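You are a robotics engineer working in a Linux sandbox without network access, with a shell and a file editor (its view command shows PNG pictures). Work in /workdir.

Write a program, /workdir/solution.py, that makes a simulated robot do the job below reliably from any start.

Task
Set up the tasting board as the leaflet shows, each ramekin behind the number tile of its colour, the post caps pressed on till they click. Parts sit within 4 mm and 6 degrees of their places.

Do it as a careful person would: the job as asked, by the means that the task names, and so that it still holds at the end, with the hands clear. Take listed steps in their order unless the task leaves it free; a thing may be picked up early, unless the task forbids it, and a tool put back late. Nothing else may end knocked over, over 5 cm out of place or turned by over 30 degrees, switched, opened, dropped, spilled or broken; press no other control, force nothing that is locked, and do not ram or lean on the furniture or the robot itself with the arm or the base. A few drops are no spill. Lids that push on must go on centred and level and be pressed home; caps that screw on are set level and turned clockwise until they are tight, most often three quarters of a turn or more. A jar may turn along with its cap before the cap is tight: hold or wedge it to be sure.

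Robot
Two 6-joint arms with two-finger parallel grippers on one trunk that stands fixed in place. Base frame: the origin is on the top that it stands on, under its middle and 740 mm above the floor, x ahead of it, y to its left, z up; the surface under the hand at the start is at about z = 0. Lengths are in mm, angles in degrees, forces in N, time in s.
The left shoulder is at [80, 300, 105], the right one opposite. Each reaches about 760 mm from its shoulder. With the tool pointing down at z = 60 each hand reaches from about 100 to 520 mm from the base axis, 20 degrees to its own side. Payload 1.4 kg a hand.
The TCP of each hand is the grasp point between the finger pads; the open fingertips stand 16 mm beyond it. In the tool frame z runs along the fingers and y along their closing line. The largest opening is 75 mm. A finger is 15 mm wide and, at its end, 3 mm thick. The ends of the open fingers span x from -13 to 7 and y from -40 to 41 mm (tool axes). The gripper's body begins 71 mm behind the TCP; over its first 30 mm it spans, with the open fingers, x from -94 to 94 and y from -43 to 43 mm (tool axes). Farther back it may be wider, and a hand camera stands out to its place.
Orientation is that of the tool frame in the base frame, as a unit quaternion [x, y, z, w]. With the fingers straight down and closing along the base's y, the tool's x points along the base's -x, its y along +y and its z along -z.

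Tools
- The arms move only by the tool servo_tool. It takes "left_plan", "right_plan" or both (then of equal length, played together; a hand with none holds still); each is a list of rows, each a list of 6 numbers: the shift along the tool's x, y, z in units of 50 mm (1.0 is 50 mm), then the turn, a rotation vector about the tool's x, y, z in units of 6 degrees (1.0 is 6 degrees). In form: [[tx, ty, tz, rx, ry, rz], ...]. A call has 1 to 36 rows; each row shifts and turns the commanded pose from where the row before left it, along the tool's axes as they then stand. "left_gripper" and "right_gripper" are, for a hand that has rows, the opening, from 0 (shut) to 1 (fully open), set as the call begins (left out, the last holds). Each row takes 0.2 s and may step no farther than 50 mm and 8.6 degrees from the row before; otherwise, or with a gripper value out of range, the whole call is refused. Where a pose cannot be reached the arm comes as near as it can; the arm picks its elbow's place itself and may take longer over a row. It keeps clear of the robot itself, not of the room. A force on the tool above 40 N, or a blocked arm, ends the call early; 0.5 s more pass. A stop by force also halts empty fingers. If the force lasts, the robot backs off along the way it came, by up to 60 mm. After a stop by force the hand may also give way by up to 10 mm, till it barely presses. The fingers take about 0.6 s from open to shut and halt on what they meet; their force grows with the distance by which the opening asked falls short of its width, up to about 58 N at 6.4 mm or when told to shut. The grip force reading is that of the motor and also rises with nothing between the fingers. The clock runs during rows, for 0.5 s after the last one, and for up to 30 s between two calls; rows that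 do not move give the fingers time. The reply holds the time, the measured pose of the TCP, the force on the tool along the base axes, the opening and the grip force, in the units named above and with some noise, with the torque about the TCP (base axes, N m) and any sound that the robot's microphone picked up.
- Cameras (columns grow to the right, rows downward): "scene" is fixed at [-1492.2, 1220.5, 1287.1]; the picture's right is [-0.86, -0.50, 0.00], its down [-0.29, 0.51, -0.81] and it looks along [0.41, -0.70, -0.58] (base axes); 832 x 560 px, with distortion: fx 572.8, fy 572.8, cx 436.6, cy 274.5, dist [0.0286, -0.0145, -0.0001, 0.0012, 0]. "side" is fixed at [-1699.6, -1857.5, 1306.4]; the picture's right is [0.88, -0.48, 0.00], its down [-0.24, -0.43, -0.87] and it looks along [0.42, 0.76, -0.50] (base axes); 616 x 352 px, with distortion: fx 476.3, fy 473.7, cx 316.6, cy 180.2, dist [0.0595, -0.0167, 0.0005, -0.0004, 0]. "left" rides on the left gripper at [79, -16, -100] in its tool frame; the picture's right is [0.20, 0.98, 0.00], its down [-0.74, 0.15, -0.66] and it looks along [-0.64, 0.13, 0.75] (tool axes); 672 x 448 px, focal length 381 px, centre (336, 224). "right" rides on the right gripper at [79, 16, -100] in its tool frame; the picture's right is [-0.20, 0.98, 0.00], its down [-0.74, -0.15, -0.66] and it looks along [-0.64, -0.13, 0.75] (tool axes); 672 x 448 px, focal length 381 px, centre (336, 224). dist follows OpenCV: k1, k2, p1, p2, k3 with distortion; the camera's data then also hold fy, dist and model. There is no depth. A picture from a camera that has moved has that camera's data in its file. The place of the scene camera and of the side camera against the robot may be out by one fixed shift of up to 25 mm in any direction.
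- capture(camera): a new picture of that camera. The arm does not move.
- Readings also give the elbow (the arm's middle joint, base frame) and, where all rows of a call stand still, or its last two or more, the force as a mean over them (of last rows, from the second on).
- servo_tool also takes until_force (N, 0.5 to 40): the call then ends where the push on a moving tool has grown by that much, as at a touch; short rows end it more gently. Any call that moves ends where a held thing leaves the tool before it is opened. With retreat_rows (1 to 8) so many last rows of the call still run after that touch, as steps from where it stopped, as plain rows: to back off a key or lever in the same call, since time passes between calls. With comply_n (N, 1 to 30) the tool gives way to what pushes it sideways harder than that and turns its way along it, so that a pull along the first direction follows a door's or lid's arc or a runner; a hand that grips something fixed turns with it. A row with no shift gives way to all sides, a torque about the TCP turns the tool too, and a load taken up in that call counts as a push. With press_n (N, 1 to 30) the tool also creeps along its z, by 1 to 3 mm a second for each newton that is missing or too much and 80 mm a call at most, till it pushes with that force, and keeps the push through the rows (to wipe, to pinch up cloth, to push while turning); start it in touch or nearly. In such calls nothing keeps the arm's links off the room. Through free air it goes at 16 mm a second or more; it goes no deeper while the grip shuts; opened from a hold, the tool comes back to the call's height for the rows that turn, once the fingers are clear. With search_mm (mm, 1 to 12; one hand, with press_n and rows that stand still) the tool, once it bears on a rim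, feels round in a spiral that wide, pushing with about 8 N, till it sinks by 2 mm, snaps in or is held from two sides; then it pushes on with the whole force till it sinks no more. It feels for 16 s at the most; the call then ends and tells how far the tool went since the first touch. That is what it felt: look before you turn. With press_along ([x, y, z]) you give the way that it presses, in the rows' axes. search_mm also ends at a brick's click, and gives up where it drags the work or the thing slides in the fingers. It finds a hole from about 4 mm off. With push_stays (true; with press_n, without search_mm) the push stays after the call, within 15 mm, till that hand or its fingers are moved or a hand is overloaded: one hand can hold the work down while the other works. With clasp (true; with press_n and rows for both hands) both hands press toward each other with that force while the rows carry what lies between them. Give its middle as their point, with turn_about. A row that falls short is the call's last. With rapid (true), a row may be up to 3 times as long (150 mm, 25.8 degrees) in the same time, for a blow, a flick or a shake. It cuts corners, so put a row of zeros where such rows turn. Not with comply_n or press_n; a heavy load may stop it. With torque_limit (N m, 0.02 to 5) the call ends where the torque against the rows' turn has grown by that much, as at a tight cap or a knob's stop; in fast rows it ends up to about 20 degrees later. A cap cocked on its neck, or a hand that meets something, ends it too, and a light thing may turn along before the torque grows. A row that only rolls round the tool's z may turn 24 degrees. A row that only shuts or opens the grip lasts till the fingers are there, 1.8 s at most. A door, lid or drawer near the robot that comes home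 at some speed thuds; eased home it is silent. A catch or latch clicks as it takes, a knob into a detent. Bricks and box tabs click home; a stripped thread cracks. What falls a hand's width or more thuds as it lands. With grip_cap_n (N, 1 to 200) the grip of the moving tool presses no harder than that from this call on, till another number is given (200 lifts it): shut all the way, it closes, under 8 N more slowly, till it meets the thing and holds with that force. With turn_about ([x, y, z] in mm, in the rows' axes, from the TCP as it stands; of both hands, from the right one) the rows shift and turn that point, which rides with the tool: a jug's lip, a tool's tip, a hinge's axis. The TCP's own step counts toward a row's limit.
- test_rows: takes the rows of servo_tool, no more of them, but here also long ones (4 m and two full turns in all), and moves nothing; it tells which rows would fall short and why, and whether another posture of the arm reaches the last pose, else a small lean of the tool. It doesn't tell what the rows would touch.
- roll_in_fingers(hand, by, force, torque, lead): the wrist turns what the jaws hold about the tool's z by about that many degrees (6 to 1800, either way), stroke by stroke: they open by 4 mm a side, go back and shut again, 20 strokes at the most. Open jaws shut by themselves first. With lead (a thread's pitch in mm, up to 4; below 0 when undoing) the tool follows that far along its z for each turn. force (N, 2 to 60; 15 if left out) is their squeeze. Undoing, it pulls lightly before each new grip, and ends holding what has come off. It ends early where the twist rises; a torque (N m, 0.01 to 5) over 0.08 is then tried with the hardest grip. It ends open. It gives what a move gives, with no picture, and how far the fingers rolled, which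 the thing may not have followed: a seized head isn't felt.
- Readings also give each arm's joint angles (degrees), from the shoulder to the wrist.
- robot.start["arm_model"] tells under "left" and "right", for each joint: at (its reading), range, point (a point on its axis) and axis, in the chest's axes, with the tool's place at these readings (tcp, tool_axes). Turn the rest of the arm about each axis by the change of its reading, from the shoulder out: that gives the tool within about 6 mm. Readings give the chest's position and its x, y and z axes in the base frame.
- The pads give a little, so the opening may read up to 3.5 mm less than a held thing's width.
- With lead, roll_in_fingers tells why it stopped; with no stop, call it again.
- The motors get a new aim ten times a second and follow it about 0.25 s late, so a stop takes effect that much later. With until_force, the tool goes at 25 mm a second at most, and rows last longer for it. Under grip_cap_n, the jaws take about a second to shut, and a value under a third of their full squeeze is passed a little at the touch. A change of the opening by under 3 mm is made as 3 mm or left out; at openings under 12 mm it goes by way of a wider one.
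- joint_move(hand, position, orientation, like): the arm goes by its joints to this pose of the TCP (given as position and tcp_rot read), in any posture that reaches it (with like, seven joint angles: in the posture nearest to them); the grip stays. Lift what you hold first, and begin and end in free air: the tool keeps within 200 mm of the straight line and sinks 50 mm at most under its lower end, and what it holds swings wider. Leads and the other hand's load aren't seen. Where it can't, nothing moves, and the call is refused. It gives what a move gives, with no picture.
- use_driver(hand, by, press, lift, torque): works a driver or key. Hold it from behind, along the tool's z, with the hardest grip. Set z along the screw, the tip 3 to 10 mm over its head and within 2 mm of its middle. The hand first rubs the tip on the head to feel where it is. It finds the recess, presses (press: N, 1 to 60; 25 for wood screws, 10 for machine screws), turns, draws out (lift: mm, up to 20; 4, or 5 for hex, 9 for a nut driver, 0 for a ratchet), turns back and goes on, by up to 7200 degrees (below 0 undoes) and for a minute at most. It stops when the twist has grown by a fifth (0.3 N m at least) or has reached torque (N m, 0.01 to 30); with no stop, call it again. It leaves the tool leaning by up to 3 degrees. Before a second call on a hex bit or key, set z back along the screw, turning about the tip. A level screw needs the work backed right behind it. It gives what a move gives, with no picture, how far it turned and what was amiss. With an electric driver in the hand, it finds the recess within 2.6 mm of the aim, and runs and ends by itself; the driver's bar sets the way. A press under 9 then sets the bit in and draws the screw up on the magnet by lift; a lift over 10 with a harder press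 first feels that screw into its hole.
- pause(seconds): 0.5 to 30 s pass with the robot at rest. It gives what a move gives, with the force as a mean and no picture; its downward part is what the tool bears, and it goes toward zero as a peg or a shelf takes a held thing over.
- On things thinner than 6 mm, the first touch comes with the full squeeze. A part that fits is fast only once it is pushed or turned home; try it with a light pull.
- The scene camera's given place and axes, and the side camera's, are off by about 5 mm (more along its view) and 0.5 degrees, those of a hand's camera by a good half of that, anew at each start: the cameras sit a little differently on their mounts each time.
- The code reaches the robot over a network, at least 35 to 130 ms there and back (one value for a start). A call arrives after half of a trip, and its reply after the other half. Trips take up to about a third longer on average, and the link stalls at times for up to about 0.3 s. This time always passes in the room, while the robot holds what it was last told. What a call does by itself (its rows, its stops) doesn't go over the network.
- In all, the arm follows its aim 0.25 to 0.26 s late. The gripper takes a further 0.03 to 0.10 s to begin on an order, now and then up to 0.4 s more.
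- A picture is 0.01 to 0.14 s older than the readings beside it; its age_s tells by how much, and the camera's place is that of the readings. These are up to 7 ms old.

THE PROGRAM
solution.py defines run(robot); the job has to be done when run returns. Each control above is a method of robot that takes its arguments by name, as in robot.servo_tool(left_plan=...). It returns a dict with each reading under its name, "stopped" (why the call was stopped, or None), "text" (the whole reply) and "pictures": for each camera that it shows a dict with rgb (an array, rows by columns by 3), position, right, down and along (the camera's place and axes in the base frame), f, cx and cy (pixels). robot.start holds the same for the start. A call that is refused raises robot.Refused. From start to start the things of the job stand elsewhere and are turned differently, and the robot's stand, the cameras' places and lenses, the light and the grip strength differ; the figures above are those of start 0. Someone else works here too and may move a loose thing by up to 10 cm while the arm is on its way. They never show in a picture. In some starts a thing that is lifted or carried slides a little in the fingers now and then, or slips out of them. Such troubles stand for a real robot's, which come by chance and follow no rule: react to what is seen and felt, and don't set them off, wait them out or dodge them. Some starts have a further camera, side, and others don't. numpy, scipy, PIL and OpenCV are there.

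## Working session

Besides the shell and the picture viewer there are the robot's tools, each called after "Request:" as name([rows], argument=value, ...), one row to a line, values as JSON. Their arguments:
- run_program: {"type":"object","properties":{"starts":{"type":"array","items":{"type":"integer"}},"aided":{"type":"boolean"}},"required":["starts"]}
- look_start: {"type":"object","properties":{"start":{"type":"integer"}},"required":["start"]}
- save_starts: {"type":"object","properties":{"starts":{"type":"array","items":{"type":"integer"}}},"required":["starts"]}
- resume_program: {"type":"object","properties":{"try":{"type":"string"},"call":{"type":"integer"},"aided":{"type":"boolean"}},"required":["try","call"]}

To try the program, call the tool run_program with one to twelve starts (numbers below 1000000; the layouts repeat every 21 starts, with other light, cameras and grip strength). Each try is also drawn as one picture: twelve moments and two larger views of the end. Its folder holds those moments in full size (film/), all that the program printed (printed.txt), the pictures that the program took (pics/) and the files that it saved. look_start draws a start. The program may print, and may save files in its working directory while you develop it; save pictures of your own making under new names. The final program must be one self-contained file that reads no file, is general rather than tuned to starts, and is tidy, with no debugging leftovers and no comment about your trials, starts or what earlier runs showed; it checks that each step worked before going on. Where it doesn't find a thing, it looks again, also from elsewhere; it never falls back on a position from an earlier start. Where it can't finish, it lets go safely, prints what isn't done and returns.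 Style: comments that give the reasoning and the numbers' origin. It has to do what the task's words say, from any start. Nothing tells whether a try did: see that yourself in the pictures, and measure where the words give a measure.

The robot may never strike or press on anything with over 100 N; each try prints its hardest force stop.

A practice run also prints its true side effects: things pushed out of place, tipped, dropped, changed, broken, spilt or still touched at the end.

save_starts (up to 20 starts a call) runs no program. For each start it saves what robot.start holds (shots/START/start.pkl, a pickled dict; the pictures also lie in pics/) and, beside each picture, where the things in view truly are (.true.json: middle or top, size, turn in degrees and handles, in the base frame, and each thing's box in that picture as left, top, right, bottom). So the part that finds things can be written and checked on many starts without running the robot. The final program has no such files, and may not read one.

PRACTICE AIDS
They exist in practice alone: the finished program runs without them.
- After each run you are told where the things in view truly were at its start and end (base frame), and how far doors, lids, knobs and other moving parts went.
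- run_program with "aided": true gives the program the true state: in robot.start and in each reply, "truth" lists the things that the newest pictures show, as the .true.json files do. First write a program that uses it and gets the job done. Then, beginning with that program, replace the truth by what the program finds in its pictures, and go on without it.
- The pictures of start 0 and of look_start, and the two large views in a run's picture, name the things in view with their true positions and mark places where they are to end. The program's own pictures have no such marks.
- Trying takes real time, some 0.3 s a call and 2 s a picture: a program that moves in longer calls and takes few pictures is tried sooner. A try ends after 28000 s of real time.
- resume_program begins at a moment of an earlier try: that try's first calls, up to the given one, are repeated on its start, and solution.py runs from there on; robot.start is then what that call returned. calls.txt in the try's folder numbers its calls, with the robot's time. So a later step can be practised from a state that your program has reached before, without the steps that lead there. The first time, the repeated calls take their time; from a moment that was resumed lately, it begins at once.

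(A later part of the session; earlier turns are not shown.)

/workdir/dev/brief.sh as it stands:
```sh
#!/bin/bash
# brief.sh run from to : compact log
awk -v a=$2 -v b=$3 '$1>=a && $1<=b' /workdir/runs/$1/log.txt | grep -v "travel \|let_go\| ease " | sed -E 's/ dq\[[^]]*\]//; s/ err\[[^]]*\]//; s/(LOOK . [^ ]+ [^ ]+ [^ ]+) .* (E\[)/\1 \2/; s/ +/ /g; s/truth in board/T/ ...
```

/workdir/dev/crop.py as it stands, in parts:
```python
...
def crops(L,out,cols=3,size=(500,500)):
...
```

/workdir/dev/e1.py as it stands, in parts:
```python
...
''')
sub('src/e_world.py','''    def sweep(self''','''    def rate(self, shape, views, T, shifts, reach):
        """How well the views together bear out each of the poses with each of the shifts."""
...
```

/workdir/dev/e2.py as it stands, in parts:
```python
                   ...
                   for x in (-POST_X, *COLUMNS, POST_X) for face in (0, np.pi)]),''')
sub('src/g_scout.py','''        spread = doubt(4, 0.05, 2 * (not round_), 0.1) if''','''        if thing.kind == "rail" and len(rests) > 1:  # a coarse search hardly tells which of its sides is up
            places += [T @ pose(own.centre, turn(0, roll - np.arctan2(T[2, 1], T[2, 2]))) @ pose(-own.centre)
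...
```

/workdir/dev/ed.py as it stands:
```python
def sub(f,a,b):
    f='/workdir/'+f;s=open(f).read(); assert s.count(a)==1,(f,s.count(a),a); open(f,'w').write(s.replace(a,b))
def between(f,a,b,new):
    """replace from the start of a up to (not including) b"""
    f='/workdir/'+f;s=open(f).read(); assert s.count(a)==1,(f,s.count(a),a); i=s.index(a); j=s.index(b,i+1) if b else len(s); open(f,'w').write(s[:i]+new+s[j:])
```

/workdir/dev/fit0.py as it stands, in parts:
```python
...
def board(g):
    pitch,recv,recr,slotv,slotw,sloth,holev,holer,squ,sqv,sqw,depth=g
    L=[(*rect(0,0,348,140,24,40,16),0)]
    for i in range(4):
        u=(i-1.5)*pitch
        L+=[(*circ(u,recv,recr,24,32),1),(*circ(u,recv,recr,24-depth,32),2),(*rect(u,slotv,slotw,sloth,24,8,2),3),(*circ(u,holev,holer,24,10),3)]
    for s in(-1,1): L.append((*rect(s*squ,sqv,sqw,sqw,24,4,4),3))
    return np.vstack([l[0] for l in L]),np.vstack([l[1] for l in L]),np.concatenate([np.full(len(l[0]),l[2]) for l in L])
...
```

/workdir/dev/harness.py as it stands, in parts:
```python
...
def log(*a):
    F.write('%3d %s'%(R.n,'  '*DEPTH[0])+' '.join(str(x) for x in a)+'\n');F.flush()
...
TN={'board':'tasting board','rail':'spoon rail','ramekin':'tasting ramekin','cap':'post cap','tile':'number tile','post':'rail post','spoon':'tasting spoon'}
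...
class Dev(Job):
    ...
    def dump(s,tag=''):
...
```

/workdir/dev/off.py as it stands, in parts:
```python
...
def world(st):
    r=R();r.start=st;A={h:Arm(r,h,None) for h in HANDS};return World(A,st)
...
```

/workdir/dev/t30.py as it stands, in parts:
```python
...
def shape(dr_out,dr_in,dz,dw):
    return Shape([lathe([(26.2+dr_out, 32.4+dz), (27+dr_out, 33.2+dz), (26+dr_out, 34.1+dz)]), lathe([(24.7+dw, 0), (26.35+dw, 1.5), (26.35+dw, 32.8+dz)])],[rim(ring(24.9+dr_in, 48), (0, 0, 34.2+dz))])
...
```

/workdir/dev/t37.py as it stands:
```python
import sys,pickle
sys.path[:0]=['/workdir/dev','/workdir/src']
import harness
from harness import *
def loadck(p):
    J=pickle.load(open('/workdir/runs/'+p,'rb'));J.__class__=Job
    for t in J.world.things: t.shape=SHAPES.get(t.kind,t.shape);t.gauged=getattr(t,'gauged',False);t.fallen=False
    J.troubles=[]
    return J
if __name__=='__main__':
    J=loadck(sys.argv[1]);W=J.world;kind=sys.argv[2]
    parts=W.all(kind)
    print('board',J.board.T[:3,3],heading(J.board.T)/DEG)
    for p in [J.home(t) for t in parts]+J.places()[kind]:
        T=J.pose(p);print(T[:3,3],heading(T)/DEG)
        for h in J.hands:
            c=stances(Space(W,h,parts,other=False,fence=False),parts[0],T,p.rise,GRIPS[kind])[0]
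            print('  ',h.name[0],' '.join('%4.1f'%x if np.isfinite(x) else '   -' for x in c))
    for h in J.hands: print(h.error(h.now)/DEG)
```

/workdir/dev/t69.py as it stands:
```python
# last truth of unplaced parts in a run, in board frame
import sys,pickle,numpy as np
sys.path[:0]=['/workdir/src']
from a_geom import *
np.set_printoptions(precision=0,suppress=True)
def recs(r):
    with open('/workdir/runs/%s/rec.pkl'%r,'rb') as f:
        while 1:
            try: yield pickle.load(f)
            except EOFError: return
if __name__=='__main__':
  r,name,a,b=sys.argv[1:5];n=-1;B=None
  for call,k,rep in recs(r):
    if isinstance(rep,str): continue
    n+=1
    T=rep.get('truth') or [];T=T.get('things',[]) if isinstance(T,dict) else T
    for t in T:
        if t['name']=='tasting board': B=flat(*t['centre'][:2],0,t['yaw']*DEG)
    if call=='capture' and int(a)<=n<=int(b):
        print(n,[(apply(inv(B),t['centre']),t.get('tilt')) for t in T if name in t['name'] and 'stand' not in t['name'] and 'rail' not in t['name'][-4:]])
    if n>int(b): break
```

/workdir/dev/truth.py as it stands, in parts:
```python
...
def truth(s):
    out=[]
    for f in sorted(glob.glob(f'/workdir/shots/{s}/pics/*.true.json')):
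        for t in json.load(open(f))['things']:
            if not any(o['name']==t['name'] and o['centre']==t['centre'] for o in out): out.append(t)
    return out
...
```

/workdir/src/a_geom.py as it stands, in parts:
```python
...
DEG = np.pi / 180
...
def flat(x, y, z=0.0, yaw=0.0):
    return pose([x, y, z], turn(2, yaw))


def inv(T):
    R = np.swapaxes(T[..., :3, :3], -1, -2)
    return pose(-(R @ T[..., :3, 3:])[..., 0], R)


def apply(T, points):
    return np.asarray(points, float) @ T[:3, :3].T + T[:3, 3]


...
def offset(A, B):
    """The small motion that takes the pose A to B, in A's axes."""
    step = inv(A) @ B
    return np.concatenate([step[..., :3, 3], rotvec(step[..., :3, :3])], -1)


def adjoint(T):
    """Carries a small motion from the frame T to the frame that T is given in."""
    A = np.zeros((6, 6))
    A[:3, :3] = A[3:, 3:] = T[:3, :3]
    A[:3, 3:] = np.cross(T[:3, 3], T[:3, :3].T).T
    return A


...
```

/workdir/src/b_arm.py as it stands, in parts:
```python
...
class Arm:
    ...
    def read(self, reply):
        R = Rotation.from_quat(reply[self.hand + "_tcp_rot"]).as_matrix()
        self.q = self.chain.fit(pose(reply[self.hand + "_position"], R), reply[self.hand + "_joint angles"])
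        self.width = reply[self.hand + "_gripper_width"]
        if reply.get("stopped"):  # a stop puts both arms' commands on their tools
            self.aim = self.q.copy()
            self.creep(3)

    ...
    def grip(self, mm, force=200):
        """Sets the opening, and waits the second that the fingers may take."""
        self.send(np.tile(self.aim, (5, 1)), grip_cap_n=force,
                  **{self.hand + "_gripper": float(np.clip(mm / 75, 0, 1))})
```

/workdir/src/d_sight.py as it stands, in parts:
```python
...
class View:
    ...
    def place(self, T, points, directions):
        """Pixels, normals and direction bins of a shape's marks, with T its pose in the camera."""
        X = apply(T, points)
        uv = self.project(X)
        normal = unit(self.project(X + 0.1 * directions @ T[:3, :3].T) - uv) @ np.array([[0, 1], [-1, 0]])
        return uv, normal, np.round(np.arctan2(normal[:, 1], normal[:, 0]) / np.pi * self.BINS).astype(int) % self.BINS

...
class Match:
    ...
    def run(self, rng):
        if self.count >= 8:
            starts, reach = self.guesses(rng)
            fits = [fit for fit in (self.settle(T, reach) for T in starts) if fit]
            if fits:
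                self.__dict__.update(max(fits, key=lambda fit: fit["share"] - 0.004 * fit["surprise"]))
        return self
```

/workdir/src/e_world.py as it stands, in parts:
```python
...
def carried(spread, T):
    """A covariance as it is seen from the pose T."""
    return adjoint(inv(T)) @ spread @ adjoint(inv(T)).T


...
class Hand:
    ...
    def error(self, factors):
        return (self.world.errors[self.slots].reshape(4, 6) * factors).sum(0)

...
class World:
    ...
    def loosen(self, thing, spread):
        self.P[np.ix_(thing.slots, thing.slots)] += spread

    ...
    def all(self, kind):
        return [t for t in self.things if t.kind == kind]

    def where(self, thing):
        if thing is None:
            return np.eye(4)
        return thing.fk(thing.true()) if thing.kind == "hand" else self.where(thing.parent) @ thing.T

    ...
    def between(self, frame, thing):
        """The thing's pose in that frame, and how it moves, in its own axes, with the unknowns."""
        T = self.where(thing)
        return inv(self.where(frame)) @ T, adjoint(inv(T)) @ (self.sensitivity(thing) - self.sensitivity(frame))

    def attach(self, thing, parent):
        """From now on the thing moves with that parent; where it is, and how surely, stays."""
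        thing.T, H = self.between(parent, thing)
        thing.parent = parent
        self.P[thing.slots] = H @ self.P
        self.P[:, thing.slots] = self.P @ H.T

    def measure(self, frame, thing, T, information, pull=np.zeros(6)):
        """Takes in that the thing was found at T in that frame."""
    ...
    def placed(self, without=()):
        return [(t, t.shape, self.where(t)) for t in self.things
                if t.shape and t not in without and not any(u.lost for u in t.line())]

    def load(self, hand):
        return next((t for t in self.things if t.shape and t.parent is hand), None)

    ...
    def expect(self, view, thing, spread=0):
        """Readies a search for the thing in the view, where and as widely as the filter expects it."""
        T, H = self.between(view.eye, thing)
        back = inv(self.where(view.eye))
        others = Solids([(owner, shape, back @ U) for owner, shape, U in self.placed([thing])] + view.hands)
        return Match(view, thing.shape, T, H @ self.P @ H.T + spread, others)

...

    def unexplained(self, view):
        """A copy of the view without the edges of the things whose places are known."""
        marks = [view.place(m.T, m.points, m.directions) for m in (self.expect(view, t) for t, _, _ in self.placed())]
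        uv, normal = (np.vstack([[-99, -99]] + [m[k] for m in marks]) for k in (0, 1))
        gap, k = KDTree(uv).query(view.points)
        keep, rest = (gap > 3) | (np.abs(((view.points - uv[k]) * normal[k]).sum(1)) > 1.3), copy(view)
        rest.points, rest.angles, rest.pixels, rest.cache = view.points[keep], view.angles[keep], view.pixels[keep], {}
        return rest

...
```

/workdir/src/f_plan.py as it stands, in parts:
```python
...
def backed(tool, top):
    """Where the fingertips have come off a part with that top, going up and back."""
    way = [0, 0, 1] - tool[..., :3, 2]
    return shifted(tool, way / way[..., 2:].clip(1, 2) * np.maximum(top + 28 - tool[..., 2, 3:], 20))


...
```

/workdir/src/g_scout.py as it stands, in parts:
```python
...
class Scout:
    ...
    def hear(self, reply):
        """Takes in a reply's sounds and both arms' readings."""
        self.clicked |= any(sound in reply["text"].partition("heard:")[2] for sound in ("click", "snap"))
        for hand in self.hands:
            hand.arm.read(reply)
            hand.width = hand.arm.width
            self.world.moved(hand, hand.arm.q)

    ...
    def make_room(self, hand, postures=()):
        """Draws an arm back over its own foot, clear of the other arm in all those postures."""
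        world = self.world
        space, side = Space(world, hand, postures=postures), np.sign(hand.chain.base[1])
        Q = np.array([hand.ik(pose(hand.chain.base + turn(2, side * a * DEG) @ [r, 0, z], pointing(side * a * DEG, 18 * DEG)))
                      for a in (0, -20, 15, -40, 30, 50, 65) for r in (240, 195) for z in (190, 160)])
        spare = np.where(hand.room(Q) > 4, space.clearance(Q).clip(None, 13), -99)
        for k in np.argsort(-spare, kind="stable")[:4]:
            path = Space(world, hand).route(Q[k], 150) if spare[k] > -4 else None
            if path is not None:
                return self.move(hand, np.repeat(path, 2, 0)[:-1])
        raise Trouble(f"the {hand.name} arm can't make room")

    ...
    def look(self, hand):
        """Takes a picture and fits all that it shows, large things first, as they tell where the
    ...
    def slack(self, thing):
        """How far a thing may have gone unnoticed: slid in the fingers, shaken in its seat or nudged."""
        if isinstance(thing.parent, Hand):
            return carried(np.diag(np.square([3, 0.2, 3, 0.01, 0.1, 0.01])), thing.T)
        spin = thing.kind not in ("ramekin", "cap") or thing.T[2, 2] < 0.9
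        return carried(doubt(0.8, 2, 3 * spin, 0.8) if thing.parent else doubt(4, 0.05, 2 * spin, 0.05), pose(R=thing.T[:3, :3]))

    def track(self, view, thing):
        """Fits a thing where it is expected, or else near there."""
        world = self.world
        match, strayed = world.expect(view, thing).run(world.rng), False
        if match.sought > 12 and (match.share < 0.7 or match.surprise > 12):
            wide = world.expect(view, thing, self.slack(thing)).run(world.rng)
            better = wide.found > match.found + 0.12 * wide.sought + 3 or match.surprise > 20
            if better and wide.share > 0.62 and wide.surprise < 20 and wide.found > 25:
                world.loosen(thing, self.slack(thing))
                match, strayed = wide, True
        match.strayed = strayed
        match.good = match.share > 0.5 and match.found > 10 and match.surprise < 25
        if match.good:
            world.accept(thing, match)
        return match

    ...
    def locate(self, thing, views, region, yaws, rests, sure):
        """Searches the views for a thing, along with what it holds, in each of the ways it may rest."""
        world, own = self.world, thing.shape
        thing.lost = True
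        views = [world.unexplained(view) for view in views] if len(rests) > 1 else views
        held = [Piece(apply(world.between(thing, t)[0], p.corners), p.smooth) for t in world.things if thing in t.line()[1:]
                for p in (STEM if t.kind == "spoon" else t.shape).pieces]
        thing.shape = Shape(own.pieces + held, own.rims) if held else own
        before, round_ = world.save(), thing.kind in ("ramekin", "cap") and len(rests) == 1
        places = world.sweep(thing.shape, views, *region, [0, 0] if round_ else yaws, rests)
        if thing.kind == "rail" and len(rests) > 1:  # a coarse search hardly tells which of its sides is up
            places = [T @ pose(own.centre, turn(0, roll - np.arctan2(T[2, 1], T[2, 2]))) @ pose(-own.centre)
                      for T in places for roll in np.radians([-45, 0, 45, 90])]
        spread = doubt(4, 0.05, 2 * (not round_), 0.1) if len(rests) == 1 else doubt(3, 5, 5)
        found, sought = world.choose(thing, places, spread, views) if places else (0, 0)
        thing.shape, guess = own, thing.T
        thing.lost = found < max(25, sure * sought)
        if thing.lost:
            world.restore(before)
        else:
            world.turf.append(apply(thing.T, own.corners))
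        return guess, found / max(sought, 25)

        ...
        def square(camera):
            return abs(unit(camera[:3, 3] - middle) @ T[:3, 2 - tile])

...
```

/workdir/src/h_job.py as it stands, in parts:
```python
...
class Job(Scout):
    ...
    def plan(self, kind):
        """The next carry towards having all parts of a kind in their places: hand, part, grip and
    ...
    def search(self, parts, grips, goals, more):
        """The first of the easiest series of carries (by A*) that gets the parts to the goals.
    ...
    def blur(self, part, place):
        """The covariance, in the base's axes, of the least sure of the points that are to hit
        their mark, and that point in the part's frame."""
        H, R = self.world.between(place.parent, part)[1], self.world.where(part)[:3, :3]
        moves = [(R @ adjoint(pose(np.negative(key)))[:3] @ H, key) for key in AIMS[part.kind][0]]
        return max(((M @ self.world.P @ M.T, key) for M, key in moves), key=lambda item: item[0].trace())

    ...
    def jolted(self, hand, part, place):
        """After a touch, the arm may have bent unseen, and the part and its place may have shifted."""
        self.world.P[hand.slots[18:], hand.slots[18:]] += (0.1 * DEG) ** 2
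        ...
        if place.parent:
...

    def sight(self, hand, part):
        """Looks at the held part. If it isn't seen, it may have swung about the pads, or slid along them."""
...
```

View /tmp/a.jpg

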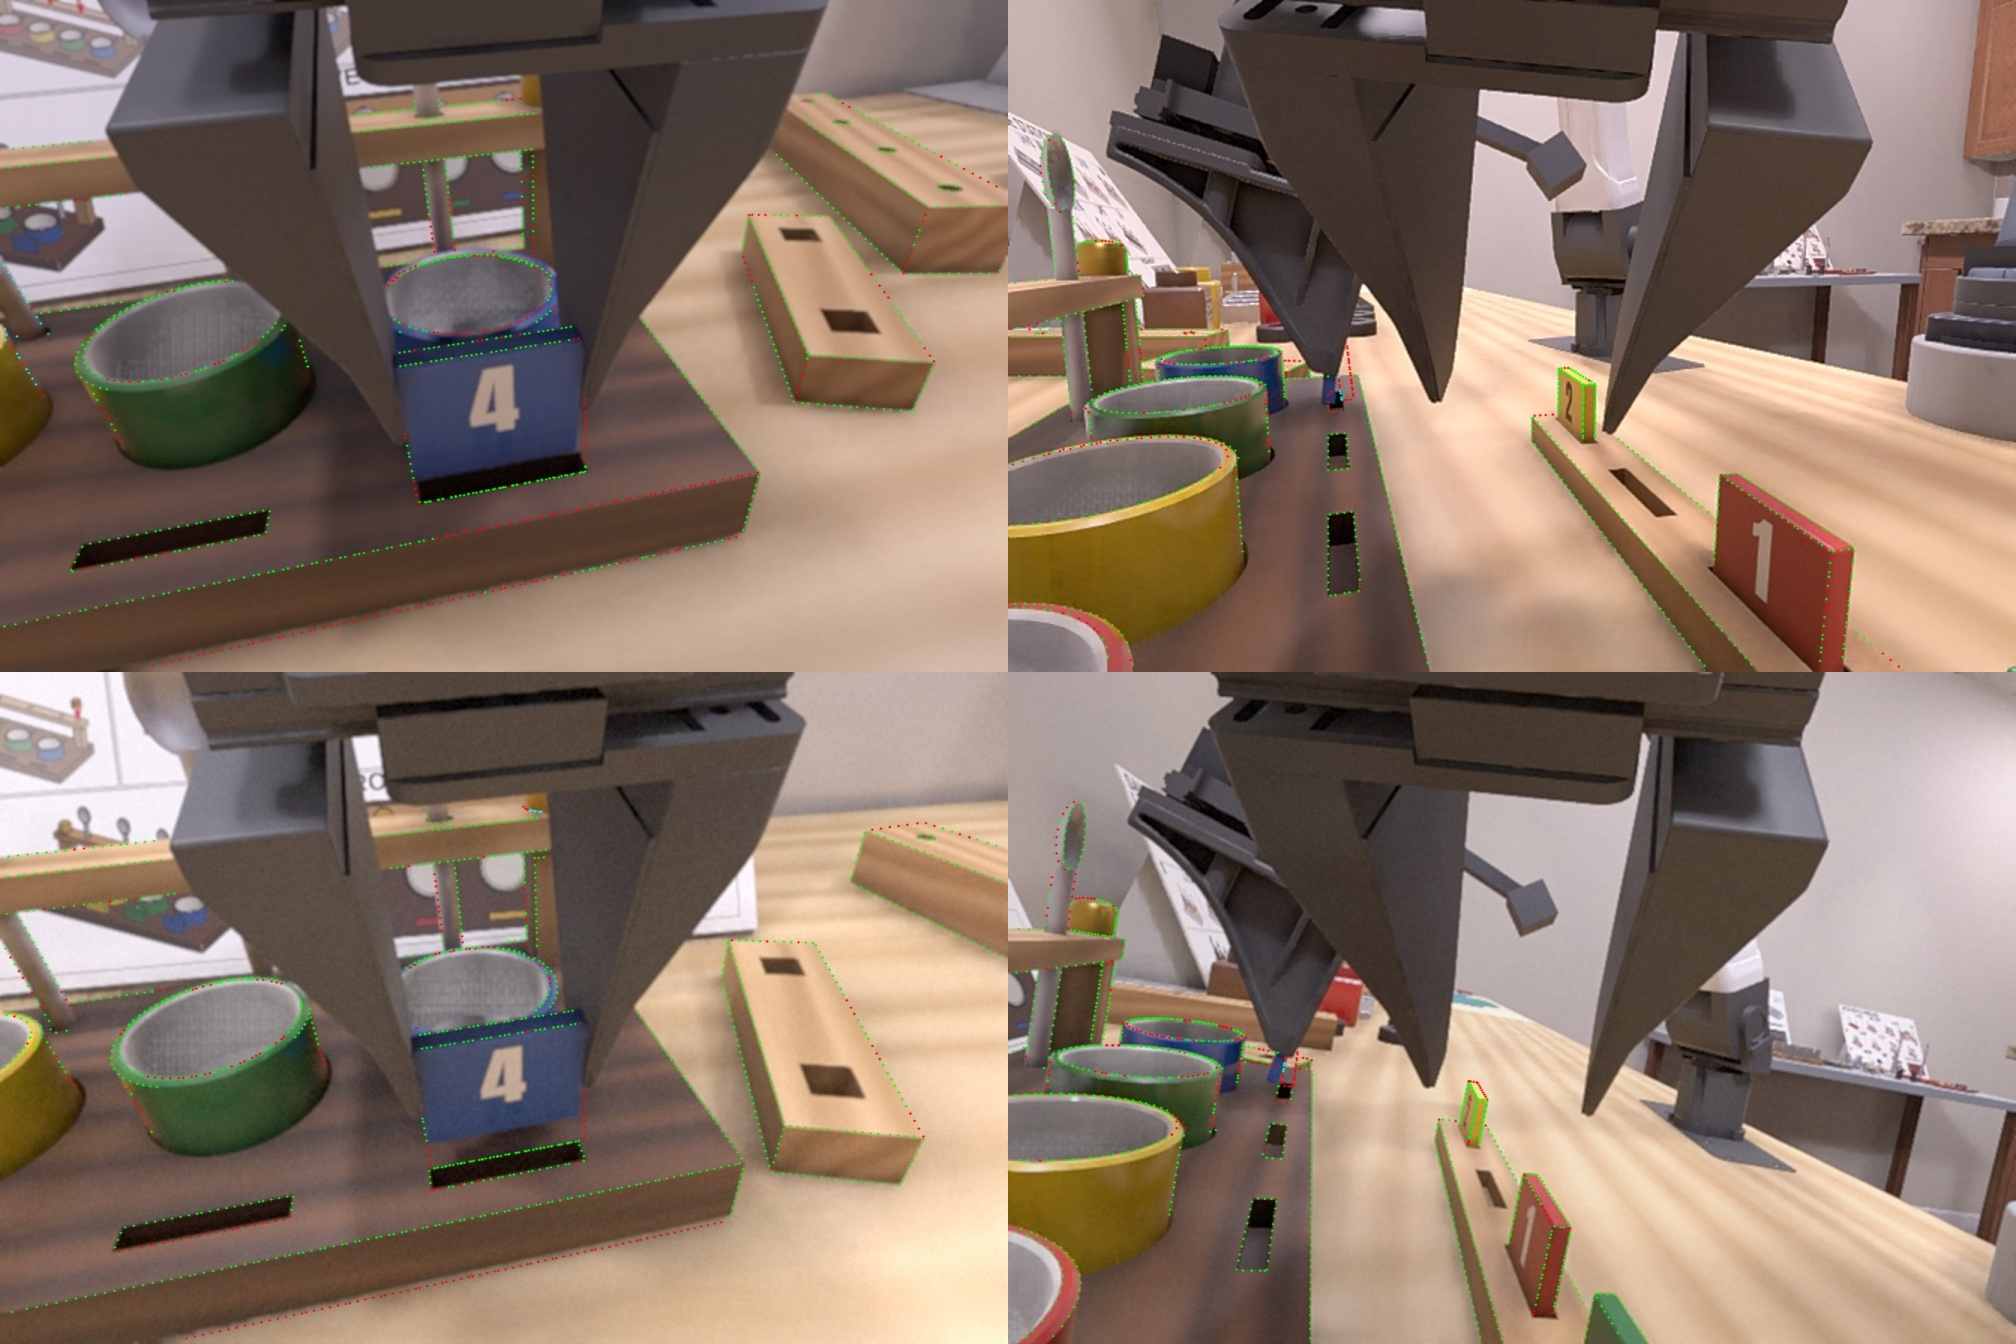

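```bash
cd /workdir && cp -r src src_bak7 && cd dev && cat > t76.py <<'E'
# replay of carries: estimate of the held part against the truth.  V=name python3 t76.py runs...
from t37 import *
from t69 import recs
import re
class Rb:
    def capture(s,camera): return s.rep
out=[];KINDS=os.environ.get('KINDS','ramekin post rail cap spoon tile').split()
for r in sys.argv[1:]:
    L=open('/workdir/runs/%s/log.txt'%r).read().split('\n');R=[x for x in recs(r) if not isinstance(x[2],str)]
    for i,l in enumerate(L):
        m=re.match(r' *(\d+) ==== PLAN (\w+)',l)
        if not m or m[2] not in KINDS or ' take ' not in L[i+1]: continue
        a=int(m[1]);J=loadck('%s/ck/%03d.pkl'%(r,a));W=J.world
        try: hand,part,grip,place=J.plan(m[2])
        except Exception as e: continue
        if hand.name not in L[i+1] or place.parent is not J.board: continue
        J.robot=Rb();held=0;rows=[];B=None
        for n in range(a+1,len(R)):
            call,k,rep=R[n]
            if call!='capture':
                J.hear(rep);g=k.get(hand.name+'_gripper')
                if rep['stopped'] or held and g is not None: break
                if g==0:
                    held=1;W.attach(part,hand);askew=(5 if part.kind=="spoon" else 0.5)*DEG
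                    W.loosen(part,carried(np.diag(np.square([0.3,2,0.3,0.04,0.01,0.04])),part.T));tt=adjoint(inv(grip.tool))
                    W.measure(hand,part,inv(grip.tool),tt.T@np.diag([0,0.3**-2,0,askew**-2,0,askew**-2])@tt);part.seat=None;part.grip=grip
                continue
            h=W.hands[k['camera']];p=dict(rep['pictures'][h.name]);p['rgb']=cv2.imdecode(p['rgb'],1);J.robot.rep={'pictures':{h.name:p}}
            res={};look=J.look
            if held and h is hand:
                W.loosen(part,.1*J.slack(part)) if held==1 else J.jolted(hand,part,place)
                held=2;J.look=lambda h:(res.update(look(h)),res)[1];J.sight(hand,part);del J.look
            else: res=J.look(h)
            T=rep.get('truth') or [];T=T.get('things',[]) if isinstance(T,dict) else T
            for t in T:
                if t['name']=='tasting board': B=flat(*t['centre'][:2],0,t['yaw']*DEG)
            c=apply(W.where(part),part.shape.centre);P=sorted([t for t in T if t['name']==TN[part.kind]],key=lambda t:np.linalg.norm(t['centre']-c))
            if held and P and B is not None and np.linalg.norm(P[0]['centre']-c)<25:
                mm=res.get(part)
                rows.append((n,h is hand,apply(inv(J.board.T),c)-apply(inv(B),P[0]['centre']),(mm.found,mm.sought,mm.good,mm.strayed) if mm else (0,0,0,0),J.error(part,place),np.sqrt(J.blur(part,place)[0].diagonal())))
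        out.append((r,a,part.kind,part.colour,rows))
    pickle.dump(out,open('/workdir/data/held_%s.pkl'%os.environ['V'],'wb'))
E
cat > t77.py <<'E'
import pickle,sys,numpy as np
np.set_printoptions(precision=1,suppress=True,linewidth=200)
D={v:pickle.load(open('/workdir/data/held_%s.pkl'%v,'rb')) for v in sys.argv[2:]};n=min(map(len,D.values()))
for kind in 'ramekin post rail cap spoon tile'.split():
    for v,d in D.items():
        E=[];S=[];G=[]
        for r,a,k,c,rows in d[:n]:
            if k!=kind or len(rows)<3: continue
            # reference: the truth's offset at the seat
            ref=rows[-1][2]-(rows[-1][4][:3]*0)
            for x,y in zip(rows[:-1],rows[1:]):
                G.append((x[1],x[3][2],x[3][3],x[3][0]))
                if x is not rows[0] and y[1]: E.append(np.linalg.norm((x[2]-ref)[:2]));S.append(np.hypot(*x[5][:2]))
        if E:
            E=np.array(E);G=np.array(G,float);o=G[:,0]>0
            print(kind,v,'n',len(E),'>1.8:',(E>1.8).sum(),'>3:',(E>3).sum(),'mean %.2f sig %.2f'%(E.mean(),np.mean(S)),'own bad/strayed/found %d %d %.0f'%((1-G[o,1]).sum(),G[o,2].sum(),G[o,3].mean()),'watch %d %d %.0f of %d'%((1-G[~o,1]).sum(),G[~o,2].sum(),G[~o,3].mean() if (~o).any() else 0,(~o).sum()))
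for cs in zip(*[d[:n] for d in D.values()]):
    if cs[0][2]==sys.argv[1] and all(len(c[4])>2 for c in cs) and any(np.linalg.norm((x[2]-cs[-1][4][-1][2])[:2])>2 for x,y in zip(cs[-1][4][1:],cs[-1][4][2:]) if y[1]):
        for c in cs[-1:]: print(c[0][2:3]+c[0][9:],c[1],c[3],' '.join('%s%d/%d%s:%.0f,%.0f'%('wo'[x[1]],*x[3][:2],'~'*bool(x[3][3]),*x[2][:2]) for x in c[4])[:230])
E
python3 - <<'E'
from ed import *
sub('src/f_plan.py','''    """Where the fingertips have come off a part with that top, going up and back."""
    way = [0, 0, 1] - tool[..., :3, 2]
''','''    """Where the fingertips have come off a part with that top, going up and back along their pads."""
    way = [0, 0, 1] - tool[..., :3, 2] - tool[..., :3, 1] * tool[..., 2, 1:2]
''')
between('src/e_world.py','''    def unexplained(self, view):''','''        uv, normal = (np.vstack''','''    def unexplained(self, view, thing):
        """A copy of the view without the edges that other things would show if that one weren't there."""
        lost, thing.lost = thing.lost, True
        marks = [view.place(m.T, m.points, m.directions) for m in (self.expect(view, t) for t, _, _ in self.placed())]
        thing.lost = lost
''')
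sub('src/g_scout.py','world.unexplained(view) for','world.unexplained(view, thing) for')
sub('src/g_scout.py','''        world = self.world
        match, strayed = world.expect(view, thing).run(world.rng), False
''','''        world, held = self.world, isinstance(thing.parent, Hand)
        view = world.unexplained(view, thing) if held else view  # the rim of its hole would pass for its foot
        match, strayed = world.expect(view, thing).run(world.rng), False
''')
sub('src/g_scout.py','wide.surprise < 20 and wide.found > 25:','wide.surprise < 20 and wide.found > (15 if held else 25):')
E
sed -i "s#^sys.path\[:0\]=\['/workdir/dev','/workdir/src'\]#import os;sys.path[:0]=['/workdir/dev',os.environ.get('SRC','/workdir/src')]#" t37.py; sed -i "s#^sys.path\[:0\]=\['/workdir/src'\]#sys.path.append('/workdir/src')#" t69.py
export OMP_NUM_THREADS=1 KINDS=tile; RS=$(cd ../runs; ls -d 029_*); (V=old SRC=/workdir/src_bak7 python3 t76.py $RS & V=new python3 t76.py $RS; wait); python3 t77.py tile old new
```

```text
tile old n 66 >1.8: 4 >3: 0 mean 0.73 sig 0.30 own bad/strayed/found 0 3 58 watch 9 2 23 of 66
tile new n 66 >1.8: 0 >3: 0 mean 0.62 sig 0.33 own bad/strayed/found 1 12 53 watch 2 15 24 of 66
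```

```bash
cd /workdir/dev && cat > t78.py <<'E'
import pickle,sys,numpy as np
D={v:pickle.load(open('/workdir/data/held_%s.pkl'%v,'rb')) for v in sys.argv[2:]}
for cs in zip(*D.values()):
    if cs[0][2]==sys.argv[1] and any(x[3][3] or not x[3][2] for x in cs[-1][4][:-1]):
        for c in cs: print(c[0][2:3]+c[0][9:],c[1],c[3],' '.join('%s%d/%d%s:%.0f,%.0f'%('wo'[x[1]],*x[3][:2],'~'*bool(x[3][3]),*x[2][:2]) for x in c[4])[:200].replace('-0','0'))
E
python3 t78.py tile old new
```

```text
958 565 3 o67/91~:1,-7 o68/99:1,-10 w3/36:1,-10 o42/77:1,-8
958 565 3 o28/69:-1,-5 o47/90:-1,-5 w24/26~:-1,1 o36/55:-1,1
960 607 3 o50/71:0,0 o51/70:-1,-1 w18/22:-1,0 o41/44~:0,0
960 607 3 o52/70:0,0 o50/74~:0,0 w16/27:0,2 o39/41:0,1
960 691 1 o54/70:0,-2 o55/69:0,-2 w32/34:0,-1 o32/41:0,-1
960 691 1 o47/73:0,-2 o47/72:0,-1 w32/38~:0,-1 o29/42:1,-1
963 641 3 o49/70:1,0 o52/69:0,-1 w10/22:0,-1 o37/44:1,-1
963 641 3 o49/69:1,0 o52/69:0,-1 w21/23~:0,0 o39/43:1,0
963 697 2 o71/77:1,-1 o63/80:1,0 w37/43~:1,1 o41/46:1,0
963 697 2 o66/76:1,-2 o60/78~:1,1 w39/43~:1,1 o40/45:1,0
964 695 3 o57/75:-1,-1 o48/72:-1,-1 w23/23:-1,-1 o49/72:-1,-1 w23/23:-1,-1 o63/79~:-1,-1 w4/28:-1,-1 o42/57:-1,-1 w9/25:-1,-1 o63/78:-1,-1 w3/27:-1,-1 o67/78:-1,1 w15/30:-1,1
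964 695 3 o46/71:-2,0 o50/74~:-1,-1 w21/23~:-1,0 o48/71:-1,-1 w23/24:-1,-1 o48/72:-1,-1 w24/24:-1,-1 o49/71:-1,-1 w22/25:-1,-1 o52/72:-1,-1 w22/24:-1,-1 o49/72:-1,-1 w22/25:-1,-1
964 860 0 o56/69:0,1 o49/69:-1,1 w14/24:-1,1 o33/43:0,1
964 860 0 o52/69:0,1 o65/75~:-1,1 w23/25~:-1,1 o31/41:0,2
965 749 1 o51/70:1,-2 o50/70:0,-2 w22/27:0,-1 o37/42:1,-1
965 749 1 o41/72:1,-3 o59/72~:0,-2 w27/29~:0,0 o34/41:1,-1
965 781 2 o53/71:0,-2 o55/71:1,-2 w5/13:1,-2 o33/42:1,-2
965 781 2 o51/71:0,-2 o61/75~:1,0 w9/14:1,0 o38/41:1,0
966 645 2 o52/69:0,0 o62/69:0,0 w19/21:0,0 o31/41:1,-1
966 645 2 o47/73:0,0 o61/69~:0,-1 w19/22:0,-1 o35/40:1,-1
966 704 3 o56/70:0,-2 o61/70:1,-2 w20/22:1,-1 o59/73:1,-2 w34/38:1,-2 o55/72:0,-2 w21/23:0,-2 o35/42:0,-1
966 704 3 o54/72:0,-1 o60/70~:1,-2 w20/22:1,-1 o55/74:1,-2 w32/38:1,-2 o53/74:0,-2 w22/23:0,-2 o38/44:0,-1
969 558 1 o64/69:0,-1 o57/69:0,-2 w23/25:0,0 o38/42:0,0
969 558 1 o62/69:0,-1 o56/74~:0,-1 w25/26~:0,0 o40/41:0,1
969 588 2 o49/72:0,0 o57/73:-1,0 w32/44:-1,-1 o38/43:0,-1
969 588 2 o50/72:0,0 o43/75:-1,0 w37/44~:-1,-1 o36/41:0,-1
969 615 3 o57/69:-1,-2 o52/69:-1,-3 w36/41~:-1,-1 o52/69:-1,-2 w43/47:-1,-1 o36/41:-1,-2
969 615 3 o45/73:-1,-2 o46/72:-1,-2 w35/42~:-1,-1 o53/69:-1,-2 w41/48:-1,-1 o35/42:-1,-2
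971 815 0 o48/69:0,-1 o67/71:0,-1 w23/23:0,-1 o33/41:1,-1
971 815 0 o41/71:1,-2 o66/72~:0,-1 w18/23:0,-1 o37/44:1,-1
971 875 2 o60/72:0,-1 o55/72:1,-1 w0/0:1,-1 o50/70:1,-2 w24/30:1,-1 o52/71:0,-1 w26/32:0,0 o37/43:1,0
971 875 2 o52/74:0,-1 o53/73:1,0 w0/0:1,0 o51/74:1,-1 w21/30~:1,0 o45/71:0,0 w28/33:0,0 o36/43:1,0
971 936 1 o67/70:0,-1 o62/75:0,-2 w38/44:0,-1 o33/41:0,-1
971 936 1 o65/70:0,-1 o55/73~:0,-1 w35/44~:-1,-1 o36/41:0,-1
972 750 3 o52/71:0,0 o54/70:0,-1 w18/24:0,0 o36/42:0,1
972 750 3 o47/73:0,0 o48/74:0,0 w23/23~:0,1 o37/41:0,1
972 778 2 o48/71:0,0 o45/72:0,0 w37/45:0,0 o32/43:1,-1
972 778 2 o47/73~:0,0 o43/73:0,0 w33/44~:0,1 o37/43:1,0
972 804 1 o71/74:0,-2 o70/74:-1,-2 w26/33:-1,-2 o71/74:0,-2 w16/25:0,-2 o44/46:0,-2
972 804 1 o71/74:0,-2 o70/74:-1,-2 w27/33:-1,-2 o71/74:0,-2 w26/28~:0,-1 o47/47:0,-1
```

```bash
cd /workdir && python3 - <<'E'
import re,glob,collections,numpy as np
C=collections.defaultdict(list)
for r in sorted(glob.glob('runs/02[0-9]_*')):
    try: L=open(r+'/log.txt').read().split('\n')
    except: continue
    n=0
    for l in L:
        m=re.search(r'peck (left|right) ([a-z]+)(\d?)',l)
        if m: k=m[2]+(m[3] if m[2]=='tile' else '')
        if 'peck -> False' in l: n+=1
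        if 'peck -> True' in l: C[k].append(n);n=0
for k,v in sorted(C.items()): v=np.array(v);print(k,len(v),'first %.2f'%(v==0).mean(),'>=3 %.3f >=6 %.3f >=12 %.3f'%((v>=3).mean(),(v>=6).mean(),(v>=12).mean()))
E
for c in "66 704 790" "71 875 936" "65 659 749" "58 665 720" "67 589 640"; do set -- $c; echo == $c; bash dev/brief.sh 029_start$1 $2 $3 170 | grep -B1 "peck ->" | grep follow | cut -d' ' -f1,5-; done
```

```text
cap 91 first 0.99 >=3 0.000 >=6 0.000 >=12 0.000
post 117 first 0.71 >=3 0.128 >=6 0.068 >=12 0.043
rail 51 first 0.76 >=3 0.039 >=6 0.020 >=12 0.020
ramekin 249 first 0.84 >=3 0.072 >=6 0.020 >=12 0.004
spoon 363 first 0.88 >=3 0.080 >=6 0.014 >=12 0.008
tile0 35 first 0.80 >=3 0.029 >=6 0.029 >=12 0.000
tile1 33 first 0.67 >=3 0.091 >=6 0.000 >=12 0.000
tile2 34 first 0.59 >=3 0.206 >=6 0.088 >=12 0.000
tile3 37 first 0.62 >=3 0.297 >=6 0.243 >=12 0.108
== 66 704 790
727 F [-9 7 -1] E[0.68 0.48 10.14 | -0.24 0.54 0.28]
733 F [-8 7 1] E[0.48 0.04 9.87 | -0.48 0.61 -0.02]
735 F [-5 5 1] E[-0.56 0.95 9.78 | -0.51 0.57 0.13]
745 F [-7 7 2] E[1.56 -0.95 9.34 | -0.97 0.22 -0.25]
750 F [-5 4 2] E[-0.81 0.42 9.93 | -0.45 0.95 -0.19]
758 F [-9 8 0] E[0.03 -0.24 9.23 | -0.78 0.74 -0.22]
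766 F [-10 10 0] E[0.86 -0.72 2.36 | -1.76 1.11 -0.25]
== 71 875 936
895 F [-2 3 4] E[-0.40 -0.63 9.20 | -0.01 0.00 0.10]
904 F [-3 4 3] E[-0.16 -0.91 9.39 | -0.05 -0.06 0.02]
907 F [-3 4 4] E[-0.55 -0.83 9.62 | 0.15 -0.01 0.18]
913 F [-5 5 3] E[-0.31 -0.43 8.87 | -0.33 0.07 0.31]
916 F [-2 1 4] E[-0.75 -0.41 9.95 | -0.19 0.13 0.15]
920 F [-4 5 5] E[1.02 0.49 10.18 | -0.02 -0.31 -0.24]
929 F [-2 3 1] E[-0.15 -1.42 2.72 | -1.32 0.53 -0.00]
== 65 659 749
684 F [-7 -4 4] E[-0.36 -0.14 8.69 | -0.09 -0.03 0.14]
689 F [-6 -2 4] E[-0.87 -1.05 8.50 | -0.29 0.14 0.18]
691 F [-8 -3 4] E[0.08 -0.22 8.59 | -0.30 0.10 0.06]
698 F [-6 -3 5] E[0.42 -0.79 8.98 | -0.35 -0.12 0.16]
706 F [-4 -3 6] E[0.94 0.79 9.01 | -0.04 -0.21 -0.04]
711 F [-6 -3 6] E[0.85 -0.78 9.08 | -0.48 0.05 -0.07]
722 F [-7 -2 3] E[0.64 -0.85 8.49 | -0.23 0.24 0.11]
725 F [-6 -3 5] E[-1.12 0.46 8.46 | 0.04 0.28 0.60]
729 F [-8 -3 4] E[1.97 -0.53 8.61 | -0.20 -0.05 -0.40]
737 F [-8 -3 4] E[-0.99 -1.29 9.38 | -0.35 -0.01 0.19]
742 F [-4 0 0] E[0.71 -0.87 3.19 | -1.02 -0.92 -0.46]
== 58 665 720
692 F [-9 -5 2] E[0.50 -0.58 8.39 | -0.54 -0.14 -0.01]
694 F [-4 -2 3] E[0.03 -0.59 8.63 | -0.50 -0.10 0.01]
697 F [-8 -8 2] E[0.32 0.33 9.34 | -0.26 -0.31 0.53]
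705 F [-5 -4 4] E[-0.52 -0.80 8.20 | -1.02 0.32 0.31]
711 F [-5 -5 -1] E[-0.21 -1.22 0.06 | -1.74 -0.19 0.33]
== 67 589 640
605 F [-6 2 4] E[0.21 0.34 9.92 | 0.95 0.21 -0.05]
616 F [-8 4 3] E[-0.14 -0.93 10.06 | 0.68 0.50 -0.08]
620 F [-5 2 4] E[0.05 1.05 10.14 | 1.11 0.46 -0.18]
628 F [-8 3 0] E[-0.91 -2.00 0.36 | -1.09 0.92 0.07]
```

```bash
cd /workdir/dev && python3 - <<'E'
s=open('t76.py').read()
s=s.replace("a=int(m[1]);J=","a=int(m[1])\n        if ONLY and '%s/%d'%(r[9:],a) not in ONLY: continue\n        crops=[];J=").replace("out=[];","out=[];ONLY=os.environ.get('ONLY','').split();sheet=[];")
s=s.replace("                mm=res.get(part)\n","""                mm=res.get(part)
                if ONLY and mm and hasattr(mm,'marks'):
                    uv=mm.marks[0];c0=(uv.min(0)+uv.max(0))/2;z=380/max(60,np.ptp(uv,axis=0).max()*1.3);M=np.array([[-z,0,190+z*c0[0]],[0,-z,190+z*c0[1]]])
                    im=cv2.warpAffine(((p['rgb']/255.)**.7*255).astype(np.uint8)[:,:,::-1],M,(380,380),flags=cv2.INTER_CUBIC)
                    for u in J.views[-1].points@M[:,:2].T+M[:,2]: cv2.circle(im,tuple(int(q) for q in u*8),3,(255,255,255),-1,cv2.LINE_AA,3)
                    for u,hh in zip(uv@M[:,:2].T+M[:,2],mm.marks[1]): cv2.circle(im,tuple(int(q) for q in u*8),12,(0,255,0) if hh else (0,0,255),-1,cv2.LINE_AA,3)
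                    crops.append(im);print(r,n,'own' if h is hand else 'watch',mm.strayed,e6(offset(inv(grip.tool),part.T)),np.sqrt(J.blur(part,place)[0].diagonal()))
""")
s=s.replace("        out.append((r,a","        if ONLY: sheet.append(np.hstack((crops+[0*crops[0]]*4)[:4]));cv2.imwrite('/tmp/a.jpg',np.vstack(sheet))\n        out.append((r,a")
open('t76.py','w').write(s)
E
export OMP_NUM_THREADS=1; ONLY="58/565 65/749 66/704 71/875" V=x python3 t76.py 029_start58 029_start65 029_start66 029_start71
```

```text
029_start58 577 own False [-2.17 -9.49 3.23 | -15.19 1.17 1.53] [1. 0. 1.]
029_start58 579 own False [-2.15 -9.43 3.15 | -15.43 1.54 2.10] [1. 0. 1.]
029_start58 581 watch True [-2.05 0.42 0.35 | -4.40 1.20 1.97] [0. 1. 0.]
029_start58 594 own False [-2.51 -0.66 -0.79 | -5.87 1.73 1.98] [1. 0. 1.]
029_start65 763 own False [-0.37 -1.49 -3.07 | -1.38 0.22 0.20] [0. 0. 0.]
029_start65 765 own True [-0.45 -2.91 -1.19 | -8.98 0.42 0.27] [0. 0. 1.]
029_start65 767 watch True [-0.53 0.84 0.10 | -2.66 0.88 1.80] [0. 0. 1.]
029_start65 778 own False [-0.34 -0.85 -0.59 | -4.48 1.08 1.67] [1. 0. 0.]
029_start66 717 own False [0.35 -0.74 1.94 | -5.25 -0.13 -0.19] [0. 0. 0.]
029_start66 719 own True [0.36 0.55 4.23 | 3.82 -0.06 -0.23] [0. 0. 0.]
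029_start66 721 watch False [0.16 1.56 3.11 | 2.86 0.46 0.73] [0. 0. 0.]
029_start66 737 own False [0.17 1.23 3.45 | 3.08 0.61 0.77] [0. 0. 0.]
029_start66 739 watch False [0.16 1.55 3.12 | 2.80 0.43 0.59] [0. 0. 0.]
029_start66 760 own False [0.16 1.27 3.40 | 3.09 0.60 0.61] [0. 0. 0.]
029_start66 762 watch False [0.11 1.59 3.05 | 2.80 0.60 0.66] [0. 0. 0.]
029_start66 770 own False [0.12 1.19 3.36 | 1.00 0.57 0.64] [1. 0. 0.]
029_start71 887 own False [0.44 -4.67 0.18 | -8.78 -0.32 -0.06] [0. 0. 0.]
029_start71 889 own False [0.40 -3.72 -0.05 | -7.67 -0.25 -0.08] [0. 0. 0.]
029_start71 909 own False [0.39 -4.37 -0.28 | -9.12 -0.25 -0.12] [0. 0. 0.]
029_start71 911 watch True [0.46 -2.15 1.47 | -4.63 -0.48 -0.66] [0. 0. 0.]
029_start71 922 own False [0.42 -2.02 1.31 | -2.82 -0.19 -0.53] [0. 0. 0.]
029_start71 924 watch False [0.37 -1.83 0.95 | -3.08 -0.02 -0.38] [0. 0. 0.]
029_start71 933 own False [0.34 -2.78 0.63 | -4.78 0.04 -0.44] [0. 0. 0.]
```

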